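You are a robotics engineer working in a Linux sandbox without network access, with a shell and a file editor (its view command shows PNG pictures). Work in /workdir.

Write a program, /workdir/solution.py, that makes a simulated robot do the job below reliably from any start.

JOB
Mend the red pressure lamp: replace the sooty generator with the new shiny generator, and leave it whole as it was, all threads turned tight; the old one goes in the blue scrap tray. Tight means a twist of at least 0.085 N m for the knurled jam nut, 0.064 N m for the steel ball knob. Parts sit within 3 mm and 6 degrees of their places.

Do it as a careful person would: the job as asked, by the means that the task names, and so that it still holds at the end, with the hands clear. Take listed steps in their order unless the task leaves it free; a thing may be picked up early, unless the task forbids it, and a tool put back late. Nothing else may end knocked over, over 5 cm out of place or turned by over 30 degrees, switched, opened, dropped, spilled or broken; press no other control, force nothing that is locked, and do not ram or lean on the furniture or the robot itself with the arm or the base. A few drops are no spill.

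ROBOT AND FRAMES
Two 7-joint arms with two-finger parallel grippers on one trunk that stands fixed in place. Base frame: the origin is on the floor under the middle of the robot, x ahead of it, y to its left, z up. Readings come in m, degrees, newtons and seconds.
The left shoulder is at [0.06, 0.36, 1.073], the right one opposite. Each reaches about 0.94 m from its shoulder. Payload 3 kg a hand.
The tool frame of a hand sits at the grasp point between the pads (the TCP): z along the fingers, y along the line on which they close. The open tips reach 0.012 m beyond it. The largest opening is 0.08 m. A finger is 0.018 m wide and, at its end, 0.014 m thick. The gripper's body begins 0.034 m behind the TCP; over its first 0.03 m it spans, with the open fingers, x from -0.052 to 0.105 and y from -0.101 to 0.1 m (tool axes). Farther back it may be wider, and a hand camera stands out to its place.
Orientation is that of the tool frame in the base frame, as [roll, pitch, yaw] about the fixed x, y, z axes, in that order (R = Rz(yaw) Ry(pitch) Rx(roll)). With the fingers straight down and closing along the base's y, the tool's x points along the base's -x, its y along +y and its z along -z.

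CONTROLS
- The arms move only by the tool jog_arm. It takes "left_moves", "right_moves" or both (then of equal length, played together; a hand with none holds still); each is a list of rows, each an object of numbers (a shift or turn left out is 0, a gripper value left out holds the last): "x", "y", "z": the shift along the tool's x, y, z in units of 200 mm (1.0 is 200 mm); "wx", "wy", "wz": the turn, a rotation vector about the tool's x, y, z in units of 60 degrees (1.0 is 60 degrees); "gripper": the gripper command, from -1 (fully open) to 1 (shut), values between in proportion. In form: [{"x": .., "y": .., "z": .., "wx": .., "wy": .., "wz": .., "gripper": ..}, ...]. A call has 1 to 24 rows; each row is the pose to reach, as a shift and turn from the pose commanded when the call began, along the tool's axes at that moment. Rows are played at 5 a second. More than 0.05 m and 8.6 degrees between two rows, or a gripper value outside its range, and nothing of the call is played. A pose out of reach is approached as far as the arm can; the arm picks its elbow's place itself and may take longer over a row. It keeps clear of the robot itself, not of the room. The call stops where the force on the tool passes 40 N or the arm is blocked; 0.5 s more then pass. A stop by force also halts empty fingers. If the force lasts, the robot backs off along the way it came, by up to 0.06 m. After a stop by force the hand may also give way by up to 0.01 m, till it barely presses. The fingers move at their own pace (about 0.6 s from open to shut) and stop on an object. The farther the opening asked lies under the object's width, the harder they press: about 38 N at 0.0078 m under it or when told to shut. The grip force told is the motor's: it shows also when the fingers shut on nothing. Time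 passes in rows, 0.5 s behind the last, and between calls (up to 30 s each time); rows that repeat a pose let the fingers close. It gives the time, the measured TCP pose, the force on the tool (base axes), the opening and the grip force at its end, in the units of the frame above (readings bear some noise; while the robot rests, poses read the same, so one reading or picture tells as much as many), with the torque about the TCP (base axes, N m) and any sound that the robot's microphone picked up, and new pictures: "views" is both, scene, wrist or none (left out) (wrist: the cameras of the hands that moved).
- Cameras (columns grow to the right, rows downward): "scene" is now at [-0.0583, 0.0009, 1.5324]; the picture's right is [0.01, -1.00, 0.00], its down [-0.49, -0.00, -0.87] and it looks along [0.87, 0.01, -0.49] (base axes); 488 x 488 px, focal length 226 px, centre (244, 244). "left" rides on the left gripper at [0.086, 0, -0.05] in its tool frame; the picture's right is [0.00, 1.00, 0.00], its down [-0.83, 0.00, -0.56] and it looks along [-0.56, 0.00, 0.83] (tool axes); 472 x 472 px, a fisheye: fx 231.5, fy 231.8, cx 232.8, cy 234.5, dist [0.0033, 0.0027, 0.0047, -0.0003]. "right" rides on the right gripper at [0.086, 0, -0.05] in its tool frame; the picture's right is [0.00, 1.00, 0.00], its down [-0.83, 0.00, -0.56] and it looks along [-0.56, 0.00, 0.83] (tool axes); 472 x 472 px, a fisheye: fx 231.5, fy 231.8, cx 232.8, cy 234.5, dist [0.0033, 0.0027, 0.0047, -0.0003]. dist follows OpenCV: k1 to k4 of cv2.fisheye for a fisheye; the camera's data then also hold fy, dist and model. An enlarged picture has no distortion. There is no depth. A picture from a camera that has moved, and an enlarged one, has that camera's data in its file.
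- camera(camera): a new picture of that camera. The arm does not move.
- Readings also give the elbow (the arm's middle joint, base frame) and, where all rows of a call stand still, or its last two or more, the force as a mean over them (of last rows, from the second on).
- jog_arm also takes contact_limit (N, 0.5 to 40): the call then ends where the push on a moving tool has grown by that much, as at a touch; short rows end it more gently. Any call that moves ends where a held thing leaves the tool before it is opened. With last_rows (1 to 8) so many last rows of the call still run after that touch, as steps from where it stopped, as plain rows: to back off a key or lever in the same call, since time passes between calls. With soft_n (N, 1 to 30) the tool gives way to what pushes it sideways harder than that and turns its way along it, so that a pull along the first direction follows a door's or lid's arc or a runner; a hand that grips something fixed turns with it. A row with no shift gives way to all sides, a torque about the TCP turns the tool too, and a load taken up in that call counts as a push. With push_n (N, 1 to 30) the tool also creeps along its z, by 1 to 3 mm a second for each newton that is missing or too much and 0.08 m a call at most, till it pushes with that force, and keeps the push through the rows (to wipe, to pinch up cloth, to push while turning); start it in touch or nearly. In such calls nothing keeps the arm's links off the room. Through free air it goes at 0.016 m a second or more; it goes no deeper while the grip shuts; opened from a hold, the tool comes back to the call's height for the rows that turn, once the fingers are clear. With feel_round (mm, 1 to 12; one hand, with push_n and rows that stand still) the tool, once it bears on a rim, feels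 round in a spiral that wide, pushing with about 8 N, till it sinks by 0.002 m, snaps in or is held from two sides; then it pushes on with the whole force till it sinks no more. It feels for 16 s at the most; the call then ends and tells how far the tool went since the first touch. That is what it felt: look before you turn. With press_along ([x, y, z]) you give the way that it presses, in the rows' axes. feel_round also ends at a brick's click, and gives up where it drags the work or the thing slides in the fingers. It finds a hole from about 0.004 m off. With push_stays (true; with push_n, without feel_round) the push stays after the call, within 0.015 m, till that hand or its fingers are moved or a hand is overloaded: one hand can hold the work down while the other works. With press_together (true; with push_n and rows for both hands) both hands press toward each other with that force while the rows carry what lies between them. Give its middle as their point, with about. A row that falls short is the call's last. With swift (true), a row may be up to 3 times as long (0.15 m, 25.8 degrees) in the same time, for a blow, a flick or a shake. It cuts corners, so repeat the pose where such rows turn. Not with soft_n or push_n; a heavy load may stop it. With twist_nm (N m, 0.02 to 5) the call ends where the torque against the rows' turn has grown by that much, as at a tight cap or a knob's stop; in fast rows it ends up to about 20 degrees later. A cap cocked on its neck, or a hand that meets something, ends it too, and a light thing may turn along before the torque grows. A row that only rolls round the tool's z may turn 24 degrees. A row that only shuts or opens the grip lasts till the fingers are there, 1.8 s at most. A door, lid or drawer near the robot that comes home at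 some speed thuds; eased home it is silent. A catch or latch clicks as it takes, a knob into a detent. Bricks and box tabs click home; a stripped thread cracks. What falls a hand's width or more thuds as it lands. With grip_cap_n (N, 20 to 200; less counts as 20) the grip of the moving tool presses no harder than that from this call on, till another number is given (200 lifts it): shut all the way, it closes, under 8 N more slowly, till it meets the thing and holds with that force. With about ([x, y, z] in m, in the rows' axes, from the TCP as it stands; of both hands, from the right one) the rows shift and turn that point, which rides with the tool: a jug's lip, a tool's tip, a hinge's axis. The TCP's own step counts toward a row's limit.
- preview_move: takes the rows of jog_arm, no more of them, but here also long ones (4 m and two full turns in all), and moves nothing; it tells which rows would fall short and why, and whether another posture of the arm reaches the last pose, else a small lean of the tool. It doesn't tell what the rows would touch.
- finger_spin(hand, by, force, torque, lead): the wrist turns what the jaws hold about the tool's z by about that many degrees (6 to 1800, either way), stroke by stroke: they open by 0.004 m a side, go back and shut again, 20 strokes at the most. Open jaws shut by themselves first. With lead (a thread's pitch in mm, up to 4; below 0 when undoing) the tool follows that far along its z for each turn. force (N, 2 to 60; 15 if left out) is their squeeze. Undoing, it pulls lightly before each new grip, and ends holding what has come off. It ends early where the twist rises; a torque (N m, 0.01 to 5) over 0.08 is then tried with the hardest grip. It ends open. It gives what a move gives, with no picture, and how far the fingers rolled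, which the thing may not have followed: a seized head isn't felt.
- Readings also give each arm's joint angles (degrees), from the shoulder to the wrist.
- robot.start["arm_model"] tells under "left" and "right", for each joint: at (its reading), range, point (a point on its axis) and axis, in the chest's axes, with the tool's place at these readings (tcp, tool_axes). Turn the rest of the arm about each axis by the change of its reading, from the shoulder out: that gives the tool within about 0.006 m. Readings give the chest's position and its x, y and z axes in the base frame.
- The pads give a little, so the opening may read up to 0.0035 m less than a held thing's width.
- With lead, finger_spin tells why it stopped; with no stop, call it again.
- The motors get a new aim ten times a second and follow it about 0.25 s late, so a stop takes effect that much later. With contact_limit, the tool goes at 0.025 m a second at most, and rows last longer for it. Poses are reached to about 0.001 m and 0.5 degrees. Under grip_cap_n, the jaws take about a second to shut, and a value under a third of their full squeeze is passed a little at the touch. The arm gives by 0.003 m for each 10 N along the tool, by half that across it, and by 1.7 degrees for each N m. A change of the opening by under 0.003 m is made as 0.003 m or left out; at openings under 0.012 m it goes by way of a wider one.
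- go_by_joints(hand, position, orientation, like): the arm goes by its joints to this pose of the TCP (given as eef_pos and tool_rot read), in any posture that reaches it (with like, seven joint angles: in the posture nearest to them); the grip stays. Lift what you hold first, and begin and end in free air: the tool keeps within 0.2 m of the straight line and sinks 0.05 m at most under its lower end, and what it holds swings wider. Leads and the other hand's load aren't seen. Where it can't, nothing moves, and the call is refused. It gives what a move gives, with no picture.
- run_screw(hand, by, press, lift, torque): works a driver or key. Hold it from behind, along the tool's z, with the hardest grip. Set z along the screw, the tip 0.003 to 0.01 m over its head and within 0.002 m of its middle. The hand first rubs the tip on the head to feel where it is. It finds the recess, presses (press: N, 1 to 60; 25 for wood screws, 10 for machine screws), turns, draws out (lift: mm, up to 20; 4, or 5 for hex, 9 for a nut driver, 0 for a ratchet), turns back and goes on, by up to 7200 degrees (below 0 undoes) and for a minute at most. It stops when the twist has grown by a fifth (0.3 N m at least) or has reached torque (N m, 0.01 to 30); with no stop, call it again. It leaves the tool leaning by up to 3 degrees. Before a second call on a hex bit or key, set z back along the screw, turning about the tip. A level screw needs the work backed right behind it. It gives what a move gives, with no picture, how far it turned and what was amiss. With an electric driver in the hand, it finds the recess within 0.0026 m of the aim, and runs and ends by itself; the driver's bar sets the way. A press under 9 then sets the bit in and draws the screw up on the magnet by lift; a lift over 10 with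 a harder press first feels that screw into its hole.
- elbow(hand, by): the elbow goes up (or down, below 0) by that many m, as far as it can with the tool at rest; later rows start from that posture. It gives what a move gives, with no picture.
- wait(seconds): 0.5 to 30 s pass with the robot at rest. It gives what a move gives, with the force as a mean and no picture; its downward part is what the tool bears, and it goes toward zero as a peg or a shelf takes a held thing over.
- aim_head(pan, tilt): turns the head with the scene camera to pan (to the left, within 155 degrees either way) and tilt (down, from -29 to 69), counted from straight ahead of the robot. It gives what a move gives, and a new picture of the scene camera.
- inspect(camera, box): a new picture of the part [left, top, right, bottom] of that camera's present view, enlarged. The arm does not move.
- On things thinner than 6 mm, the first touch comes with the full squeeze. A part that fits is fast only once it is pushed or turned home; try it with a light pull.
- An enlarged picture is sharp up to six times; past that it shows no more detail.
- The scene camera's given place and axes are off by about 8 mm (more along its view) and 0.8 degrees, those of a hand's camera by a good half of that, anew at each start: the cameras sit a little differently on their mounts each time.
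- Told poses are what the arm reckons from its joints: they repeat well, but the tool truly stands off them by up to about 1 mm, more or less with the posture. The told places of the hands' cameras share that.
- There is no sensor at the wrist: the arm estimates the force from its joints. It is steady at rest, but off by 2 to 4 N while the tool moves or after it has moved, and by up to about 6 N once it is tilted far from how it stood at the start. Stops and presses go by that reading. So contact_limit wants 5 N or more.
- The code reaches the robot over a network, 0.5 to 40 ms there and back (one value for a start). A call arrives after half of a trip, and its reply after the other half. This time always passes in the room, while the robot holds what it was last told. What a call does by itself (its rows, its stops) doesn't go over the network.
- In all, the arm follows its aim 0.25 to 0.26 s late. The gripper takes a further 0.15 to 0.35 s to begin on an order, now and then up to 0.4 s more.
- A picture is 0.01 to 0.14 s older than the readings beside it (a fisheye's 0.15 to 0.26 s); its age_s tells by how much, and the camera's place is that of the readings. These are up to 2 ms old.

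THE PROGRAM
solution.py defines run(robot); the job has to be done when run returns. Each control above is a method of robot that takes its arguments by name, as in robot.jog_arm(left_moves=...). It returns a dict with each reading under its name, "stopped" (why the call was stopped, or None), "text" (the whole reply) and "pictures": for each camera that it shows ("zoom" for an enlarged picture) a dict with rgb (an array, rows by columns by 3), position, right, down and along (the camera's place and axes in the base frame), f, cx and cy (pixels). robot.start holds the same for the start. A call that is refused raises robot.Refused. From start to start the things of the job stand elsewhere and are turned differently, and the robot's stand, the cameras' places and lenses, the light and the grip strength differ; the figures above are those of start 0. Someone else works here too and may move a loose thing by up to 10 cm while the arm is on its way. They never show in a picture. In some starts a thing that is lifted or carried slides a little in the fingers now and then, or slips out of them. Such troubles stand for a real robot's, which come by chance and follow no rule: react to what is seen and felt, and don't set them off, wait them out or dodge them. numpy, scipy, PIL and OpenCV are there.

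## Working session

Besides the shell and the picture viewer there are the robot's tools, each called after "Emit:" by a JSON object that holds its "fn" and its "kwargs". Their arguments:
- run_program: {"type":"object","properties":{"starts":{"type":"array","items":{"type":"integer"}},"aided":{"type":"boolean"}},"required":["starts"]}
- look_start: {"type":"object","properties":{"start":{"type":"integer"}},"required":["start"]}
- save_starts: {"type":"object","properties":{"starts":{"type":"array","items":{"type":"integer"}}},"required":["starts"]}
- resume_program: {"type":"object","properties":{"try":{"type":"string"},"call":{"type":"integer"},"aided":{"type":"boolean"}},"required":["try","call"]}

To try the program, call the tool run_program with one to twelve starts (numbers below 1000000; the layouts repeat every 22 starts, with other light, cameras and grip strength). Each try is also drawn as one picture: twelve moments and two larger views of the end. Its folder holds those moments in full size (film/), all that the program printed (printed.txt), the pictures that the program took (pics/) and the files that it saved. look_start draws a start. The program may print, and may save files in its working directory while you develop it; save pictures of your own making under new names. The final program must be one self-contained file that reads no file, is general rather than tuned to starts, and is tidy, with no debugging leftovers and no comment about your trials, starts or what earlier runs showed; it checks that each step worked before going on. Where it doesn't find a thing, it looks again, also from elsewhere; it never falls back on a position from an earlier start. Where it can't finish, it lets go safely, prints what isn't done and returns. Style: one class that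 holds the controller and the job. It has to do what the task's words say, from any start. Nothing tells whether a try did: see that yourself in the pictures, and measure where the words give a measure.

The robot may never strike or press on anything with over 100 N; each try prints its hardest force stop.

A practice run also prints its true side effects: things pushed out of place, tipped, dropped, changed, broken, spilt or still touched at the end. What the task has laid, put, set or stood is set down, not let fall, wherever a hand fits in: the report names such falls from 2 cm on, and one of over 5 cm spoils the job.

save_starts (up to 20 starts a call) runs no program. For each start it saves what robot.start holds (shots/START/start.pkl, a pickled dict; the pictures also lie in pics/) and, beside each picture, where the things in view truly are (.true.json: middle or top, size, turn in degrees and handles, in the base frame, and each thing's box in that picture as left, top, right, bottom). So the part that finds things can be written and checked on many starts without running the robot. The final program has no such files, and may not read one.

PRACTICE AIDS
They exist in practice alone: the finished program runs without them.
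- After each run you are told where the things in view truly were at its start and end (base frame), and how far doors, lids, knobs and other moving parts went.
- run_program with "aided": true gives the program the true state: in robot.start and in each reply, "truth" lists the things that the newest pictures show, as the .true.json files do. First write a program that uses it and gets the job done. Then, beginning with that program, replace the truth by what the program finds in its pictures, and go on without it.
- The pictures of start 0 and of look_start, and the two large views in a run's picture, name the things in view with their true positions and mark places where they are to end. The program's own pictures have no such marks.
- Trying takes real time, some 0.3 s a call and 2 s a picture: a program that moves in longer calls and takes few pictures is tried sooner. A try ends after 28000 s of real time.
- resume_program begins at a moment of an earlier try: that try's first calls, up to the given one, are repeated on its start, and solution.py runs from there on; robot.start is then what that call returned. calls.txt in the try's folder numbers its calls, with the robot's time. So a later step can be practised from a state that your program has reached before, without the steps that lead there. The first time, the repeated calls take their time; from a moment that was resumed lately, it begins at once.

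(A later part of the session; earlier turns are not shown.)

View /tmp/m.png

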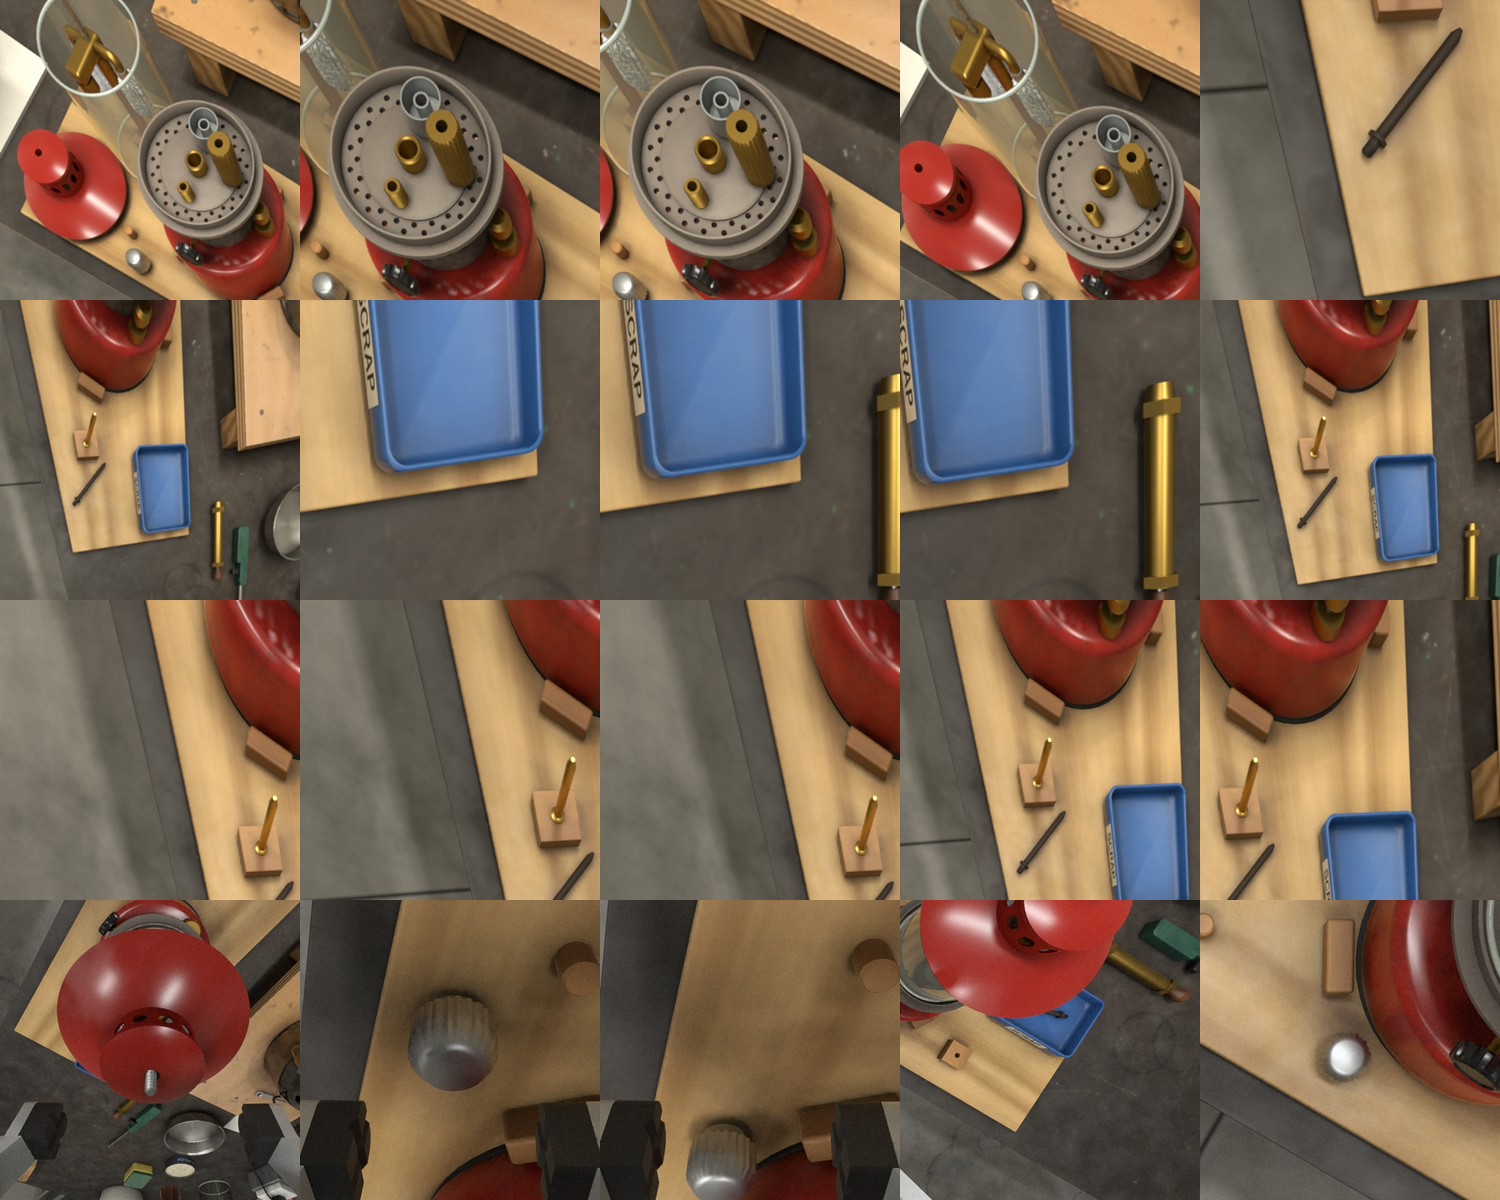

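```bash
cd /workdir; diff dev/final_v6.py dev/final_v7.py | cut -c1-135
```

```text
9d8
< from itertools import product
79c78
< def part(base, seat, grip, width, opening, force, hover, columns, proud=0., beside=0., rights=0, doubt=1.):
---
> def part(base, seat, grip, width, opening, force, hover, columns, proud=0., beside=0., doubt=1.):
85,86c84
<     A part that can be picked up after toppling rights itself from a lean of up to rights.
<     It counts as tipped in the fingers if that makes its picture's support better by doubt.
---
>     It counts as tipped if that makes its picture's support better by doubt.
89,90c87
<                            columns=columns, radius=columns[0][0], length=columns[-1][1], proud=proud, beside=beside,
<                            rights=rights, doubt=doubt)
---
>                            columns=columns, radius=columns[0][0], proud=proud, beside=beside, doubt=doubt)
94c91
<     'knob': part('stud', .260, .015, .0243, .040, 25, .035, [(.0123, .0225)], proud=.006, rights=16),
---
>     'knob': part('stud', .260, .015, .0243, .040, 25, .035, [(.0123, .0225)], proud=.006),
98,102c95,98
<     'cup': part('stub', .146, .020, .0255, .037, 20, .055, [(.0128, .013)], rights=21),
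<     'nut': part('stub', .116, .023, .0203, .031, 30, .070, [(.0104, .030)], proud=.0055, rights=16),
<     'old generator': part('stub', .116, .056, .0050, .022, 30, .040, [(.0045, .012), (.003, .082)], rights=2),
<     'new generator': part('stub', .116, .061, .0053, .022, 30, .040, [(.0045, .012), (.003, .082)], rights=2,
<                           doubt=.035),
---
>     'cup': part('stub', .146, .020, .0255, .037, 20, .055, [(.0128, .013)]),
>     'nut': part('stub', .116, .023, .0203, .031, 30, .070, [(.0104, .030)], proud=.0055),
>     'old generator': part('stub', .116, .056, .0050, .022, 30, .040, [(.0045, .012), (.003, .082)]),
>     'new generator': part('stub', .116, .061, .0053, .022, 30, .040, [(.0045, .012), (.003, .082)], doubt=.035),
106c102
< TRAY_SIDES, TRAY_FLOOR, TRAY_RIM = (.09, .125), .004, .018
---
> TRAY_SIDES, TRAY_RIM = (.09, .125), .018
126c122
< SLIDES = [(0, .001, 0), (.007, .012, 0), (.005, .01, 8)]
---
> SLIDES = [(0, .001, 0), (.009, .014, 0), (.005, .01, 8)]
131,132c127,130
< # The left hand's range of yaw, and the least gap that it keeps from other things.
< YAWS, MARGIN = (-195, 80), .003
---
> # The share of the tray's floor that is covered, at the least, when the generator lies in it.
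> COVERED = .02
> # The yaws at which the left hand can grip a stray part, and the least gap that it then keeps from other things.
> YAWS, MARGIN = range(-195, 80, 15), .003
182,193d179
< def lean(turn):
<     """By how much a part turned that way leans: 0 upright, 90 on its side, 180 on its head."""
<     return np.degrees(np.arccos(np.clip(turn[2, 2], -1, 1)))
< 
< 
< def foot_height(name, turn):
<     """How high a part's foot is over the surface that it rests on, turned that way."""
<     if lean(turn) < 1:
<         return 0.
<     return PARTS[name].radius * np.hypot(turn[0, 2], turn[1, 2]) - PARTS[name].length * min(turn[2, 2], 0)
< 
< 
407,414c393,397
< def looks_right(view, shape, fit, mount):
<     """Whether a fit has the model's colour inside its outline and, if toppled, stands out from plain ground."""
<     pixels, _, _, shows = drawn(view, dict(shape, turn=fit.turn), np.r_[fit.foot, 0, 0, 0, mount][None])
<     rim = cv2.convexHull(np.clip(pixels[shows], -9e3, 9e3).astype(np.int32))
<     outside = cv2.fillConvexPoly(np.ones(view['free'].shape, np.uint8), rim, 0)
<     away = cv2.distanceTransform(outside, cv2.DIST_L2, 3) / np.sqrt(cv2.contourArea(rim) + 1)
<     inside, around = ((view['free'] > 0) & zone for zone in (outside == 0, (.05 < away) & (away < .3)))
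<     if min(inside.sum(), around.sum()) < 30 or tinted(view, shape)[inside].mean() < .5:
---
> def has_tint(view, shape, fit, mount):
>     """Whether the picture has the model's colour inside its outline."""
>     pixels, _, weights, _ = drawn(view, dict(shape, turn=fit.turn), np.r_[fit.foot, 0, 0, 0, mount][None])
>     rim = pixels[weights > .5].astype(np.int32)
>     if len(rim) < 5:
416,418c399,400
<     red, _, blue = np.moveaxis(view['image'] - np.median(view['image'][around], axis=0), 2, 0)
<     differs = (np.abs(blue - red) > .2) | (np.abs(red) > .8)
<     return lean(fit.turn) < 25 or differs[inside].mean() - differs[around].mean() > .62
---
>     inside = cv2.fillConvexPoly(np.zeros(view['free'].shape, np.uint8), cv2.convexHull(rim), 1) * view['free'] > 0
>     return tinted(view, shape)[inside].sum() > inside.sum() / 2
478,479c460,461
<         # How parts that were lost from the hand or from sight are turned; they may have toppled.
<         self.fallen = {}
---
>         # Parts that have slipped from the hand or out of sight since they were last gripped.
>         self.lost = set()
600,601c582,584
<     def turn(self, name):
<         return self.fallen.get(name, rotations(self.burner_yaw * UP))
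---
>     def upright(self):
>         """The axes of a standing part. All but the burner are round, so they share its yaw."""
>         return rotations(self.burner_yaw * UP)
604c587
<         return np.linalg.norm(self.places[name] - place) < within and lean(self.turn(name)) < 25
---
>         return np.linalg.norm(self.places[name] - place) < within
631c614
<     def room(self, hand, tcp, tool, opening, floor, without=None):
---
>     def room(self, hand, tcp, tool, opening, without=None):
636,637c619
<         over = points[:, 2].min() - min(floor, self.board[2])
<         return min(4 * over, beyond, gap(points[points[:, 2] < tubes[:, 2].max() + .012], tubes), .012)
---
>         return min(beyond, gap(points[points[:, 2] < tubes[:, 2].max() + .012], tubes), .012)
655,660c637,648
<     def rest(self, view, name, ground, spread, turn, twist):
<         """The fits of a thing that rests over a point, turned that way give or take a twist about the upright."""
<         shape, wide = dict(MODELS[name], turn=turn), spread > .02
<         foot = level(ground - turn[:, 2] * shape['middle'], ground[2] + foot_height(name, turn))
<         return locate(view, shape, foot, [spread, spread, 0, 0, 0, twist], self.mount,
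<                       (80000 if wide else 12000) * (1 + twist // 45), int(8 + 200 * spread), wide)
---
>     def sight(self, name, foot, spread, hidden=()):
>         """Looks for a thing that stands near a point. Returns the picture and the fits, best first.
> 
>         What some hidden tubes cover is left out of the picture.
>         """
>         shape, wide = dict(MODELS[name], turn=self.upright()), spread > .02
>         view = self.look(foot + shape['middle'] * UP, shape['size'] + 2 * max(spread - .015, 0))
>         ring = np.array([toward(angle) for angle in range(0, 360, 15)])
>         leave_out(view, self.mount, [np.vstack([level(tube, z) + tube[3] * ring for z in (foot[2], tube[2])])
>                                      for tube in hidden if tube[2] > foot[2] + .005])
>         return view, locate(view, shape, foot, [spread, spread, 0, 0, 0, 40 * (name == 'burner')], self.mount,
>                             80000 if wide else 12000, int(8 + 200 * spread), wide)
662c650
<     def perch(self, view, name, ground):
---
>     def perch(self, view, name):
664,665c652
<         part, upright = PARTS[name], rotations(self.burner_yaw * UP)
<         fit = SimpleNamespace(foot=ground + .004 * UP, turn=upright)
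---
>         fit = SimpleNamespace(foot=self.places[name] + .004 * UP, turn=self.upright())
668,669c655,656
<         fit.foot += part.grip * (fit.turn[:, 2] - UP)
<         fit.turn, fit.support = upright, fit.support - part.doubt
---
>         fit.foot += PARTS[name].grip * (fit.turn[:, 2] - UP)
>         fit.support -= PARTS[name].doubt
672,698d658
<     def topple(self, view, name, ground, spread):
<         """The fits of a small part that has come down among the other things: upright, on its side or on its head."""
<         part, tubes = PARTS[name], self.tubes(name)
<         ring = np.array([toward(angle) for angle in range(0, 360, 15)])
<         leave_out(view, self.mount, [np.vstack([level(tube, z) + tube[3] * ring for z in (ground[2], tube[2])])
<                                      for tube in tubes if tube[2] > ground[2] + .005])
<         postures = [(0, 0), (90, 180)] + [(180, 0)] * (part.length < 4 * part.radius)
<         fits = [fit for angle, twist in postures
<                 for fit in self.rest(view, name, ground, spread, rotations([0, angle, 0]), twist)]
<         for fit in fits:
<             # A part on its side shows fewer of its edges.
<             fit.support += .12 * (60 < lean(fit.turn) < 120)
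<         return [fit for fit in fits if gap(fit.middle[None], tubes) > 0
<                 and looks_right(view, MODELS[name], fit, self.mount)]
< 
<     def sight(self, name, ground, spread):
<         """Looks for a thing over a point. Returns its fits in each posture that it may have, best first."""
<         shape, fallen = MODELS[name], name in self.fallen
<         view = self.look(ground + shape['middle'] * UP, shape['size'] + 2 * max(spread - .015, 0))
<         if fallen and PARTS[name].rights and np.linalg.norm(ground - self.mouth(name)) > .007:
<             fits = self.topple(view, name, ground, spread)
<         else:
<             fits = self.rest(view, name, ground, spread, rotations(self.burner_yaw * UP), 40 * (name == 'burner'))
<         if fallen and not PARTS[name].rights and spread < .02:
<             fits.append(self.perch(view, name, ground))
<         return sorted(fits, key=lambda fit: -fit.support)
< 
707,708d666
<         if name in self.fallen:
<             self.fallen[name] = fit.turn
715,719c673,676
<         ground = self.places[name]
<         if name in self.fallen:
<             turn = self.fallen[name]
<             ground = level(ground + turn[:, 2] * MODELS[name]['middle'], ground[2] - foot_height(name, turn))
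<         return self.accept(name, self.sight(name, ground, spread), .05 * (name in self.fallen))
---
>         view, fits = self.sight(name, self.places[name], spread)
>         if name in self.lost and name in ('globe', 'hood'):
>             fits.append(self.perch(view, name))
>         return self.accept(name, fits, .05 * (name in self.lost))
723,724c680,681
<         self.fallen.setdefault(name, self.turn(name))
<         areas = [(self.on_board(0, y, 0), .13) for y in (-.22, 0, .22)]
---
>         self.lost.add(name)
>         areas, found = [(self.on_board(0, y, 0), .13) for y in (-.22, 0, .22)], []
727,732c684,695
<         fits = []
<         for ground, spread in areas:
<             for guess in self.sight(name, ground, spread)[:3]:
<                 under = level(guess.middle, ground[2]) if ground[2] > self.board[2] else self.ground(guess.middle)
<                 fits += self.sight(name, under, .008)
<         return self.accept(name, fits, .1)
---
>         # The globe and the burner stand one round the other; nothing else can be inside another thing.
>         tubes = self.tubes(name)[:0 if name in ('globe', 'burner') else None]
> 
>         def plausible(foot, spread):
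>             view, fits = self.sight(name, foot, spread, tubes)
>             return [fit for fit in fits
>                     if gap(fit.middle[None], tubes) > 0 and has_tint(view, MODELS[name], fit, self.mount)]
> 
>         for middle, spread in areas:
>             for guess in plausible(middle, spread)[:3]:
>                 found += plausible(guess.foot if middle[2] > self.board[2] else self.ground(guess.foot), .008)
>         return self.accept(name, found, .1)
742,837c705
<         raise RuntimeError(f'the {name} is nowhere to be seen')
< 
<     # ------------------------------------------------------------ ways to grip a part
< 
<     def hold(self, name, yaw, tilt, along=None):
<         """How a hand would hold a part as it rests, at along from its foot and with the tips off the ground.
< 
<         A part on its side swings into line as the jaws shut: across them, or end to end between them.
<         Which way it goes is sure unless they meet it corner to corner.
<         """
<         part, tool, foot, turn = PARTS[name], attitude(yaw, tilt), self.places[name], self.turn(name)
<         width, along, skew, sure, tips = part.width, along or part.grip, 0, True, .001
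<         if 60 < lean(turn) < 120:
<             skew, corner = wrap(2 * (yaw - bearing(turn[:, 2]))) / 2, bearing((part.width, part.length))
<             sure, tips = abs(abs(skew) - corner) > 18, max(part.radius - .0045, tips)
<             if abs(skew) > corner:
<                 width, along, skew = part.length, part.length / 2, skew - np.copysign(90, skew)
<         point, aligned = foot + along * turn[:, 2], rotations(skew * UP) @ turn
<         tcp = point + part.beside * toward(yaw - 90)
<         tcp[2] = max(tcp[2], foot[2] - foot_height(name, turn) + tips + np.abs(tool[2]) @ (.01, 0, .012))
<         spare, (cos, sin, _) = part.opening - part.width, toward(abs(skew))
<         return SimpleNamespace(name=name, width=width, opening=width + spare, gape=(width + .018 * sin) / cos + spare,
<                                yaw=yaw, tilt=tilt, tcp=tcp, sure=sure, end=None, turn=tool.T @ aligned,
<                                foot=tool.T @ (point - along * aligned[:, 2] - tcp))
< 
<     def ease(self, hold, foot, yaw, tilt, opening):
<         """The room that the left hand has round a part so held, its foot at that point; -1 if out of reach."""
<         tool = attitude(yaw, tilt)
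<         tcp, floor = foot - tool @ hold.foot, foot[2] - foot_height(hold.name, tool @ hold.turn)
<         if opening > .0801 or not YAWS[0] <= yaw <= YAWS[1] or not in_reach('left', tcp, tool):
<             return -1
<         return self.room('left', tcp, tool, opening, floor, hold.name)
< 
<     def holds(self, name, near=0):
<         """The ways to hold a stray part that there is room for, the easiest first."""
<         part, turn, holds = PARTS[name], self.turn(name), []
<         upright = lean(turn) < 25
<         alongs = [part.grip] if upright else {min(part.grip, part.length - .002), part.length / 2}
<         for swing, tilt, along in product(range(0, 360, 15), (0, 15, 25, 45, -20, -35, -45, -50), alongs):
<             yaw = ((near if upright else bearing(turn[:, 2])) + swing - YAWS[0]) % 360 + YAWS[0]
<             hold = self.hold(name, yaw, tilt, along)
<             room = hold.sure and self.ease(hold, hold.tcp + attitude(yaw, tilt) @ hold.foot, yaw, tilt, hold.gape)
<             if room > MARGIN:
<                 holds.append((1e-5 * (abs(tilt) + abs(yaw - near)) + .1 * hold.gape - room, hold))
<         distinct = {}
<         for _, hold in sorted(holds, key=lambda way: way[0]):
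<             distinct.setdefault((hold.tilt, *np.round(hold.foot, 3), *np.round(hold.turn[:, 2], 1)), hold)
<         return list(distinct.values())
< 
<     def ends(self, hold, ground, wanted, slack):
<         """The hold with each end (foot, yaw, tilt) that sets its part on a point, leaning within slack of wanted."""
<         outward = bearing(ground - SHOULDERS['left'])
<         misses = {tilt: abs(lean(attitude(0, tilt) @ hold.turn) - wanted) for tilt in range(-80, 81, 5)}
<         for tilt in sorted(misses, key=lambda tilt: misses[tilt] + .01 * abs(tilt - hold.tilt))[:1 + slack // 4]:
<             for swing in (50, 65, 35, 80, 20, 0) + (-30, -60, -90, -120, 110, 140, 180) * (abs(tilt) < 40):
<                 yaw = (outward + swing - 180 * (tilt < 0) - YAWS[0]) % 360 + YAWS[0]
<                 turn = attitude(yaw, tilt) @ hold.turn
<                 foot = level(ground - turn[:, 2] * PARTS[hold.name].length / 2 * (wanted > 0),
<                              ground[2] + foot_height(hold.name, turn))
<                 if misses[tilt] < slack + 1 and self.ease(hold, foot, yaw, tilt, hold.opening) > MARGIN:
<                     yield SimpleNamespace(**dict(vars(hold), end=(foot, yaw, tilt), axis=turn[:, 2]))
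< 
<     def plan(self, name, yaw, tilt):
<         """A hold for a part, or None. Unless it has the part upright at the given tilt, it comes with an end.
< 
<         The end stands the part at its parking place, or else lays it on its side where that is easier to do.
<         """
<         if not self.is_astray(name):
<             return self.hold(name, yaw, tilt)
<         holds = self.holds(name, yaw)
<         if lean(self.turn(name)) < 25:
<             return next((hold for hold in holds if hold.tilt == tilt), None) or self.way_to_stand(holds)
<         slack = 16 * (lean(self.turn(name)) > 120)
<         lays = (way for ground in self.clearings(name) for hold in holds for way in self.ends(hold, ground, 90, slack))
<         return self.way_to_stand(holds) or next(filter(self.can_stand_next, lays), None)
< 
<     def can_stand_next(self, way):
<         """Whether a part laid down that way can be stood up from there."""
<         name, before = way.name, (self.places[way.name], self.turn(way.name))
<         self.places[name], self.fallen[name] = way.end[0], rotations(bearing(way.axis) * UP) @ rotations([0, 90, 0])
<         stand = self.way_to_stand(self.holds(name))
<         self.places[name], self.fallen[name] = before
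<         return stand is not None
< 
<     def way_to_stand(self, holds):
<         """The hold and end that stand a part most nearly upright at its parking place, or None."""
<         ends = (self.ends(hold, self.parking(hold.name), 0, PARTS[hold.name].rights) for hold in holds)
<         ways = filter(None, (next(ways, None) for ways in ends))
<         return max(ways, key=lambda way: round(way.axis[2], 2), default=None)
< 
<     def clearings(self, name):
<         """Points of the board, outside the tray, with room for a part to lie."""
<         tubes = self.tubes(name)
<         points = (self.on_board(x, y, 0) for x in np.arange(-.085, .09, .028) for y in np.arange(-.24, .25, .028))
<         return (point for point in points if gap(point[None], tubes) > PARTS[name].length / 4 + .012
<                 and not (self.tray and apart(point, self.tray.middle) < TRAY_SIDES[1] / 2))
---
>         raise RuntimeError(f'the {name} is not seen standing anywhere')
841,849c709,721
<     def take(self, name, yaw, tilt=0):
<         """Gets a part upright into the left hand, in stages if it has toppled."""
<         for _ in range(4):
<             self.pick(name, lambda: self.plan(name, yaw, tilt))
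<             if not self.held['left'].end:
<                 self.fallen.pop(name, None)
<                 return
<             self.shift_held()
<         raise RuntimeError(f'the {name} does not stay upright')
---
>     def grip_point(self, name, yaw):
>         return self.places[name] + PARTS[name].grip * UP + PARTS[name].beside * toward(yaw - 90)
> 
>     def clear_yaw(self, name, usual, tilt):
>         """The yaw that leaves the left hand most room round a stray part, and is nearest to the usual one."""
>         rooms = {}
>         for yaw in YAWS:
>             tcp, tool = self.grip_point(name, yaw), attitude(yaw, tilt)
>             if in_reach('left', tcp, tool):
>                 rooms[yaw] = self.room('left', tcp, tool, PARTS[name].opening, name)
>         if max(rooms.values(), default=0) < MARGIN:
>             raise RuntimeError(f'the hand has no room round the {name}')
>         return max(rooms, key=lambda yaw: rooms[yaw] - 1e-5 * abs(yaw - usual))
851,852c723,724
<     def pick(self, name, plan):
<         """Grips a part with the hold that plan gives: follows it if it has been moved, loosens it if it is fitted."""
---
>     def take(self, name, usual_yaw, tilt=0):
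>         """Gets a part into the left hand: follows it if it has been moved, loosens it if it is fitted."""
855c727
<         if name in self.fallen:
---
>         if name in self.lost:
858,861c730,731
<             hold, foot, axis = plan(), self.places[name], self.turn(name)[:, 2]
<             if not hold:
<                 raise RuntimeError(f'the hand has no room round the {name}')
<             self.travel(hold.tcp + PARTS[name].hover * UP, hold.yaw, hold.tilt, hold.gape)
---
>             foot, yaw = self.places[name], self.clear_yaw(name, usual_yaw, tilt) if self.is_astray(name) else usual_yaw
>             self.travel(self.grip_point(name, yaw) + PARTS[name].hover * UP, yaw, tilt, PARTS[name].opening)
863,864c733,734
<             if np.linalg.norm(self.places[name] - foot) < .008 and self.turn(name)[:, 2] @ axis > .99:
<                 self.reach(hold, hold.tcp + self.places[name] - foot)
---
>             if self.is_near(name, foot, .008):
>                 self.reach(name, yaw, tilt)
866c736
<                 return loosen(hold) if loosen and self.is_near(name, self.seat(name)) else self.grasp(hold)
---
>                 return loosen() if loosen and self.is_near(name, self.seat(name)) else self.grasp(name)
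869c739
<     def reach(self, hold, point):
---
>     def reach(self, name, yaw, tilt):
871c741,742
<         self.travel(point + PARTS[hold.name].hover * .7 * UP, hold.yaw, hold.tilt)
---
>         point = self.grip_point(name, yaw)
>         self.travel(point + PARTS[name].hover * .7 * UP, yaw, tilt)
874c745
<                 raise RuntimeError(f'something is in the way of the {hold.name}')
---
>                 raise RuntimeError(f'something is in the way of the {name}')
878,896c749,756
<     def grasp(self, hold, hand='left'):
<         self.grip(0, hand, PARTS[hold.name].force)
<         if abs(self.now[hand + '_opening'] - hold.width) > .003:
<             raise RuntimeError(f'the {hold.name} is not between the fingers')
<         if lean(self.turn(hold.name)) < 25:
<             hold.foot = self.tool(hand).T @ (self.places[hold.name] - self.tcp(hand))
<             hold.turn = self.tool(hand).T @ self.turn(hold.name)
<         self.held[hand] = hold
< 
<     def shift_held(self):
<         """Turns the held part over, high above everything, and sets it down at the end of its hold."""
<         name, (foot, yaw, tilt), height = self.held['left'].name, self.held['left'].end, self.top() + .07
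<         self.lift(height)
<         self.carry(level(foot, height), yaw, tilt)
<         self.set_down(lambda _: foot, .03)
<         self.fallen[name] = self.tool() @ self.held['left'].turn
<         self.open_fingers()
<         self.rise(PARTS[name].hover, step=.015)
<         self.spot(name)
---
>     def grasp(self, name, hand='left'):
>         """Shuts the fingers on a part, and notes its foot and its axes in the tool's frame."""
>         self.grip(0, hand, PARTS[name].force)
>         if abs(self.now[hand + '_opening'] - PARTS[name].width) > .003:
>             raise RuntimeError(f'the {name} is not between the fingers')
>         self.held[hand] = SimpleNamespace(name=name, foot=self.tool(hand).T @ (self.places[name] - self.tcp(hand)),
>                                           turn=self.tool(hand).T @ self.upright())
>         self.lost.discard(name)
901c761
<         if held and self.now[hand + '_opening'] < held.width / 2:
---
>         if held and self.now[hand + '_opening'] < PARTS[held.name].width / 2:
905c765
<             self.fallen[held.name] = rotations(self.burner_yaw * UP)
---
>             self.lost.add(held.name)
922c782
<         if tipped.support > max(same.support, slid.support) + part.doubt and not held.end:
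---
>         if tipped.support > max(same.support, slid.support) + part.doubt:
977c837
<         self.grip(held.opening, hand)
---
>         self.grip(PARTS[held.name].opening, hand)
1008c868
<     def comes_free(self, hold):
---
>     def comes_free(self, name):
1011c871
<         self.grasp(hold)
---
>         self.grasp(name)
1018c878
<     def unscrew_knob(self, hold):
---
>     def unscrew_knob(self):
1023c883
<                 if self.comes_free(hold):
---
>                 if self.comes_free('knob'):
1040c900
<     def unscrew_nut(self, hold):
---
>     def unscrew_nut(self):
1055c915
<             if self.comes_free(hold):
---
>             if self.comes_free('nut'):
1093c953
<     def pull_burner(self, hold):
---
>     def pull_burner(self):
1095c955
<         self.grasp(hold)
---
>         self.grasp('burner')
1210,1211c1070,1073
<         self.rest_left()
<         if self.fallen.pop(name, None) is None:
---
>         if name in self.lost:
>             self.rest_right()
>             self.spot(name)
>         else:
1213c1075,1076
<         point = self.places[name] + PARTS[name].grip * UP
---
>         self.rest_left()
>         point = self.grip_point(name, 50)
1217c1080
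<         self.grasp(self.hold(name, 50, 70), 'right')
---
>         self.grasp(name, 'right')
1221,1239c1084,1088
<     def scrap_fallen(self, name):
<         """The left hand takes the generator from where it fell to the tray, unless it lies there."""
<         def is_scrapped():
<             return apart(self.places[name] + self.turn(name)[:, 2] * PARTS[name].length / 2, floor) < .035
< 
<         def plan():
<             ways = [way for hold in self.holds(name) for way in self.ends(hold, floor, 90, 0)]
<             return max(ways, key=lambda way: round(abs(way.axis @ toward(self.tray.yaw)), 1), default=None)
< 
<         if not self.held['left']:
<             self.rest_left()
<             self.tray = self.look_for_tray()
<             self.rest_right()
<         floor = level(self.tray.middle, self.board[2] + TRAY_FLOOR)
<         if self.held['left'] or not is_scrapped():
<             self.pick(name, plan)
<             self.shift_held()
<         if not is_scrapped():
<             raise RuntimeError(f'the {name} is not seen in the tray')
---
>     def lies_in_tray(self, name):
>         """Whether a part that was lost over the tray is seen in it."""
>         self.rest_left()
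>         tray = self.look_for_tray()
>         return apart(self.places[name], tray.middle) < TRAY_SIDES[1] / 2 and tray.covered > COVERED
1243,1247c1092
<         if name in self.fallen and not self.held['left']:
<             self.spot(name)
<         if lean(self.turn(name)) > 25:
<             self.scrap_fallen(name)
<         else:
---
>         if name not in self.lost or not self.lies_in_tray(name):
1271c1116
<         return max(poses, key=lambda pose: self.room('right', pose[0], attitude(pose[1], -12), .02, 0) - pose[2])[:2]
---
>         return max(poses, key=lambda pose: self.room('right', pose[0], attitude(pose[1], -12), .02) - pose[2])[:2]
1296,1297c1141,1143
<         if not self.tray or self.tray.covered < .02:
<             self.places[name], self.fallen[name] = self.ground(point), np.eye(3)
---
>         if not self.tray or self.tray.covered < COVERED:
>             self.places[name] = self.ground(point)
>             self.lost.add(name)
```

```bash
cd /workdir; cat dev/mock.py; cat dev/drops.py | head -50; sed -n 31,60p dev/faults.py
```

```text
import sys, json, pickle, importlib
import numpy as np
from types import SimpleNamespace as NS
from scipy.spatial.transform import Rotation as Rot
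sys.path.insert(0,'/workdir/dev')
import final as F
from final import UP, PARTS, MODELS, rotations, toward, apart, level

F.lean=lambda t:np.degrees(np.arccos(np.clip(t[2,2],-1,1)))
F.foot_height=lambda name,t:0. if F.lean(t)<1 else PARTS[name].radius*np.hypot(t[0,2],t[1,2])-PARTS[name].length*min(t[2,2],0)
for _p in PARTS.values(): _p.length=_p.columns[-1][1]; _p.rights=0
def truth(n):
    T={}
    import glob
    for f in glob.glob(f'/workdir/shots/{n}/pics/*.true.json'):
        for t in json.load(open(f))['things']: T[t['name']]=t
    return T

class Mock:
    class Refused(Exception): pass
    def __init__(s,n,fault=None):
        s.start=pickle.load(open(f'/workdir/shots/{n}/start.pkl','rb'))
        T=truth(n); s.T=T; s.fault=fault
        s.L=np.array([*T['steel ball knob']['centre'][:2],.832]); s.yaw=T['red lamp fount']['yaw']+90 if 'red lamp fount' in T else 0
        s.byaw=0.
        s.G=s.L-.027*toward(s.yaw)
        s.block=s.L+F.BLOCK
        s.P={k:(s.G if p.base=='stub' else s.L)+p.seat*UP for k,p in PARTS.items()}
        s.P['new generator']=s.L+F.BOARD_PLACES['new generator']
        s.Q={k:np.eye(3) for k in PARTS}
        t=T['scrap']; s.tray=NS(middle=level(t['top'],.85),yaw=t['yaw'],covered=0,misfit=0)
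        s.p={h:np.array(s.start[h+'_eef_pos']) for h in F.SHOULDERS}
        s.R={h:Rot.from_euler('xyz',s.start[h+'_tool_rot'],degrees=True).as_matrix() for h in F.SHOULDERS}
        s.op={h:.08 for h in F.SHOULDERS}; s.held={h:None for h in F.SHOULDERS}; s.gf={h:0 for h in F.SHOULDERS}
        s.t=0; s.n=0; s.tw=0; s.rows=[]; s.looks=0; s.fixed={'nut','burner','knob'}; s.strokes=0; s.step=''
    def reply(s,stopped=None,text=''):
        s.n+=1
        r=dict(stopped=stopped,text=text,time_s=s.t)
        for h in s.p:
            r.update({h+'_eef_pos':list(s.p[h]),h+'_tool_rot':list(Rot.from_matrix(s.R[h]).as_euler('xyz',degrees=True)),h+'_opening':s.op[h],h+'_gripper_force':s.gf[h],h+'_ft_force':[0,0,0],h+'_joint angles':[0,0,8,0,0,0,0]})
        if s.fault: s.fault(s)
        return r
    def floor(s,name,f):
        if F.lean(s.Q[name])>1 or name=='old generator':
            return .832+.115*(apart(f,s.L)<.06)+F.foot_height(name,s.Q[name])
        base=s.G if PARTS[name].base=='stub' else s.L
        if apart(f,base)<.004: return .832+PARTS[name].seat+PARTS[name].proud
        if apart(f,s.L)<.06: return .832+.115
        if name=='burner' and apart(f,s.block)<.004: return .835
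        if name=='new generator': return .836
        return .832
    def settle(s,k):
        l=F.lean(s.Q[k]); ax=s.Q[k][:,2]
        if l<max(PARTS[k].rights+1,8): s.Q[k]=np.eye(3)
        elif l>160: s.Q[k]=rotations([0,180,0])
        else: s.Q[k]=rotations(F.bearing(ax)*UP)@rotations([0,90,0])
        if l>1: s.P[k][2]=s.floor(k,s.P[k])
    def gripto(s,h,w):
        if s.held[h]:
            if w>s.op[h]:
                k=s.held[h][0]; s.settle(k)
                if k=='old generator' and h=='right': s.tray.covered=.05; s.laid=s.P[k]+s.Q[k][:,2]*.041-s.tray.middle; s.P[k]=np.array([0,0,0.])
                s.held[h]=None; s.op[h]=w; s.gf[h]=0
            return
        c=[]
        for k,f in s.P.items():
            p=PARTS[k]; ax=s.Q[k][:,2]; t=np.clip((s.p[h]-f)@ax,0,p.length) if ax[2]<.9 else p.grip
            c.append((np.linalg.norm(f+t*ax+p.beside*toward(F.bearing(s.R[h][:,1])-180)-s.p[h]),k))
        d,k=min(c); wd=PARTS[k].length if abs(s.Q[k][:,2]@s.R[h][:,1])>np.sin(np.arctan2(PARTS[k].length,PARTS[k].width)) else PARTS[k].width
        if d<.012 and w<wd<s.op[h]:
            if 60<F.lean(s.Q[k])<120:
                sk=rotations(F.wrap(2*(F.bearing(s.R[h][:,1])-F.bearing(s.Q[k][:,2])+90*(wd!=PARTS[k].length)))/2*UP); s.Q[k]=sk@s.Q[k]; s.P[k]=s.p[h]+sk@(s.P[k]-s.p[h])
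            s.held[h]=(k,s.R[h].T@(s.P[k]-s.p[h]),s.R[h].T@s.Q[k]); s.op[h]=wd; s.gf[h]=30
        else: s.op[h]=max(w,0); s.gf[h]=30 if w<=0 else 0
    def jog_arm(s,left_moves=None,right_moves=None,**k):
        h='left' if left_moves else 'right'; rows=left_moves or right_moves
        assert 1<=len(rows)<=24
        p0,R0=s.p[h].copy(),s.R[h].copy()
        if 'push_n' in k:
            s.P['burner'][2]=.832+.113; s.t+=3; return s.reply(text='heard: snap')
        for r in rows:
            p=p0+R0@np.array([r.get(a,0)*.2 for a in 'xyz']); R=R0@rotations([r.get('w'+a,0)*60 for a in 'xyz'])
            if np.linalg.norm(p-s.p[h])>.05 or np.linalg.norm(F.rotation_vector(R.T@s.R[h]))>8.6: raise s.Refused('row too long %s'%s.step)
            s.t+=max(.2,np.linalg.norm(p-s.p[h])/.025 if 'contact_limit' in k else 0)
            if 'gripper' in r:
                assert -1<=r['gripper']<=1
                s.gripto(h,(1-r['gripper'])*.04)
            stop=False
            if s.held[h]:
                name,off,q=s.held[h]; f=p+R@off; s.Q[name]=R@q
                if name=='nut' and ('contact_limit' not in k) and apart(f,s.G)<.004 and f[2]<.832+.13:
                    turn=F.rotation_vector(R@s.R[h].T)[2]
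                    if 'twist_nm' in k and s.P['nut'][2]<=.832+.1161 and turn<0: return s.reply('the torque grew by the amount asked')
                    s.P['nut'][2]=np.clip(s.P['nut'][2]+turn/360*.0014,.832+.116,.832+.1215)
                    s.held[h]=(name,R.T@(s.P['nut']-p),q)
                else:
                    if F.lean(s.Q[name])<8 and name!='old generator': s.Q[name]=np.eye(3)
                    z=s.floor(name,f)
                    if 'contact_limit' in k and p[2]<s.p[h][2] and f[2]<z: p[2]+=z-f[2]; f[2]=z; stop=True
                    if name=='old generator' and h=='right' and p[2]<.832+.016: p[2]=.832+.016; stop=True
                    s.P[name]=f
            elif h=='right' and 'contact_limit' in k and apart(p,s.L)<.06 and p[2]<.832+.130: p[2]=.832+.130; stop=True
            s.p[h],s.R[h]=p,R
            s.rows.append((s.step,h,p.copy(),R.copy(),s.op[h],s.held[h],{a:b.copy() for a,b in s.P.items()}))
            if stop: return s.reply('push grew as much as asked')
        s.t+=.5
        return s.reply()
    def wait(s,seconds): s.t+=seconds; return s.reply()
    def go_by_joints(s,**k): return s.reply()
    def finger_spin(s,hand,by,lead,torque=None):
        s.held['left']=None; s.op['left']=.032; s.t+=30
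        s.P['knob'][2]=.832+(.266 if by<0 else .26); s.p['left'][2]=s.P['knob'][2]+.015
        return s.reply('it has come off its thread' if by<0 else 'the twist at the wrist rose')
    def inspect(s,camera,box):
        assert 0<=box[0]<box[2]<=472 and 0<=box[1]<box[3]<=472,box
        s.looks+=1; s.n+=1
        A=F.CAMERA_AXES@s.R[camera].T
        return dict(pictures=dict(zoom=dict(rgb=np.zeros((64,64,3),np.uint8),right=A[0],down=A[1],along=A[2],f=100.,cx=32,cy=32)),stopped=None,text='')

def install(m):
    def which(shape): return next(k for k,v in MODELS.items() if v['rings'] is shape['rings'] and v['tint']==shape['tint'])
    def locate(view,shape,foot,spread,mount,budget=0,keep=8,by_tint=False):
        k=which(shape)
        true={'board':m.L,'block':m.block,'gallery':m.L,'stub':m.G,'stud':m.L}.get(k); Q=np.eye(3)
        if true is None: true=m.P[k]; Q=m.Q[k]
        sp=np.pad(np.array(spread,float),(0,3))[:3]
        mid=true+Q[:,2]*shape['middle']; gm=foot+shape['turn'][:,2]*shape['middle']
        ok=np.all(np.abs(mid-gm)<sp+.005) and abs(F.lean(Q)-F.lean(shape['turn']))<10
        mid=np.where(sp>0,mid,gm) if ok else gm+.001
        turn=rotations((m.byaw if k=='board' else m.yaw)*UP) if not (k=='burner' and m.held['left']) else shape['turn']
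        if F.lean(shape['turn'])>1: turn=Q if ok else shape['turn']
        return [NS(foot=mid-turn[:,2]*shape['middle'],middle=mid,turn=turn,support=.8 if ok else .1)]
    F.locate=locate
    F.find_hood=lambda v,mt: m.P['hood']+.003
    F.find_tray=lambda v,z: NS(**vars(m.tray))
    F.has_tint=lambda *a: True
    F.refine=lambda views,shape,state,*a: state

def play(n,fault=None):
    m=Mock(n,fault); install(m); j=F.Mender(m); m.job=j
    at=j.attempt
    def attempt(what,step):
        m.step=what; return at(what,step)
    j.attempt=attempt
    j.run()
    return m

def clear(m):
    out={}
    for step,h,p,R,op,held,P in m.rows[::2]:
        pts=F.arm_points(h,p,R,op)
        cols=[('lamp',m.L+rotations(m.yaw*UP)@[x,y,z],r,0) for x,y,z,r,_ in F.LAMP_BODY]
        near=[k for k,f in P.items() if np.linalg.norm((f+PARTS[k].grip*UP-p)[:2])<.012+PARTS[k].beside]
        cols+=[(k,f+z*UP,r,f[2]) for k,f in P.items() if k not in near for r,z in PARTS[k].columns]
        g={}
        for k,top,r,lo in cols:
            g[k]=min(g.get(k,9),np.maximum(np.linalg.norm(pts[:,:2]-top[:2],axis=1)-r,pts[:,2]-top[2]).min())
        x,y,z=(pts-m.L).T
        g['card']=np.maximum(np.maximum(.3-y,z-.27),np.abs(x)-.115).min(); g['lantern']=np.maximum(.2-x,z-.3).min()
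        if held and held[0]!='old generator':
            k=held[0]; f=P[k]
            for k2,top,r,lo in cols:
                if apart(f,top)>.012 and k2!=k:
                    g['held-'+k2]=min(g.get('held-'+k2,9),max(apart(f,top)-r-PARTS[k].columns[0][0],f[2]-top[2]))
        o=out.setdefault((step,h),{})
        for k,v in g.items(): o[k]=min(o.get(k,9),v)
        y=R[:,1]; lean=np.degrees(np.arcsin(abs(y[2]))); tilt=np.degrees(np.arccos(np.clip(-R[2,2],-1,1)))
        if held and h=='left':
            o['lean']=min(o.get('lean',0),-min(abs(tilt),max(abs(tilt-45),lean))/1000)
    return out

if __name__=='__main__':
    for n in map(int,sys.argv[1:]):
        m=play(n); print(n,m.L,'calls',m.n,'looks',m.looks,'t',round(m.t))
        for k,o in clear(m).items():
            b={a:round(v*1000) for a,v in o.items() if v<.012 and not (a=='lean' and v>-.001)}
            if b: print('   ',k,b)

# ---- practice drops: (step, how many rows into carrying above which foot height)
_DROPS = [('take off the knob', .28, 0), ('take off the knob', .28, .09), ('tighten the knob', .10, 0), ('fit the hood', .08, 0),
          ('take off the hood', .25, 0), ('take off the cup', .21, 0), ('fit the cup', .19, 0), ('unscrew the jam nut', .21, .02),
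          ('tighten the jam nut', .17, 0), ('fit the new generator', .09, 0), ('fit the new generator', .2, .05), ('scrap the sooty generator', .15, .1)]
_call1 = Mender.call


def _call_drop(self, control, **k):
    if not hasattr(_D, 'drop'):
        _D.drop = _DROPS[_CASES[min(_CASES, key=lambda p: np.linalg.norm(np.subtract(p, self.robot.start['left_eef_pos'])))]] if not _RESUME else _DROPS[_RESUMED_CASE]
        print('practice drop', _D.drop)
    hand = 'right' if 'right_moves' in k else 'left'
    held = self.held[hand]
    if _D.drop and control == 'jog_arm' and held and _D.states and _D.what == _D.drop[0] and 'twist_nm' not in k:
        foot = self.held_foot(hand)
        _D.first = getattr(_D, 'first', foot)
        for i, row in enumerate(k[hand + '_moves']):
            p = foot + self.tool(hand) @ np.array([row.get(a, 0) * .2 for a in 'xyz'])
            if p[2] - self.board[2] > _D.drop[1] and apart(p, _D.first) >= _D.drop[2]:
                _D.drop = None
                _call1(self, control, **{hand + '_moves': k[hand + '_moves'][:i + 1]})
                _say('DROP at', _rel(self.held_foot(hand)))
                _call1(self, control, **{hand + '_moves': [{'gripper': 1 - min(held.width + .008, .08) / .04}]})
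                return dict(_call1(self, control, **{hand + '_moves': [{'gripper': 1}]}), stopped='the held thing left the tool')
    return _call1(self, control, **k)


Mender.call = _call_drop
_shift0 = Mender.shift_held


def _shift(self):
    h = self.held['left']
    _say('SHIFT hold', round(h.yaw), h.tilt, _mm(h.width), '->', _rel(h.end[0]), round(h.end[1]), h.end[2])
    _shift0(self)


Mender.shift_held = _shift
_RESUMED_CASE = 0
_CASES = {(0.537, 0.342, 1.36): 0, (0.531, 0.405, 1.304): 1, (0.474, 0.299, 1.297): 2, (0.508, 0.298, 1.372): 3, (0.52, 0.313, 1.347): 4, (0.553, 0.166, 1.272): 5, (0.467, 0.289, 1.341): 6, (0.461, 0.253, 1.276): 7, (0.522, 0.322, 1.32): 8, (0.46, 0.155, 1.338): 9, (0.523, 0.337, 1.348): 10, (0.52, 0.266, 1.374): 11}
if __name__=='__main__':
    for c in cases: play2(3,c)
```

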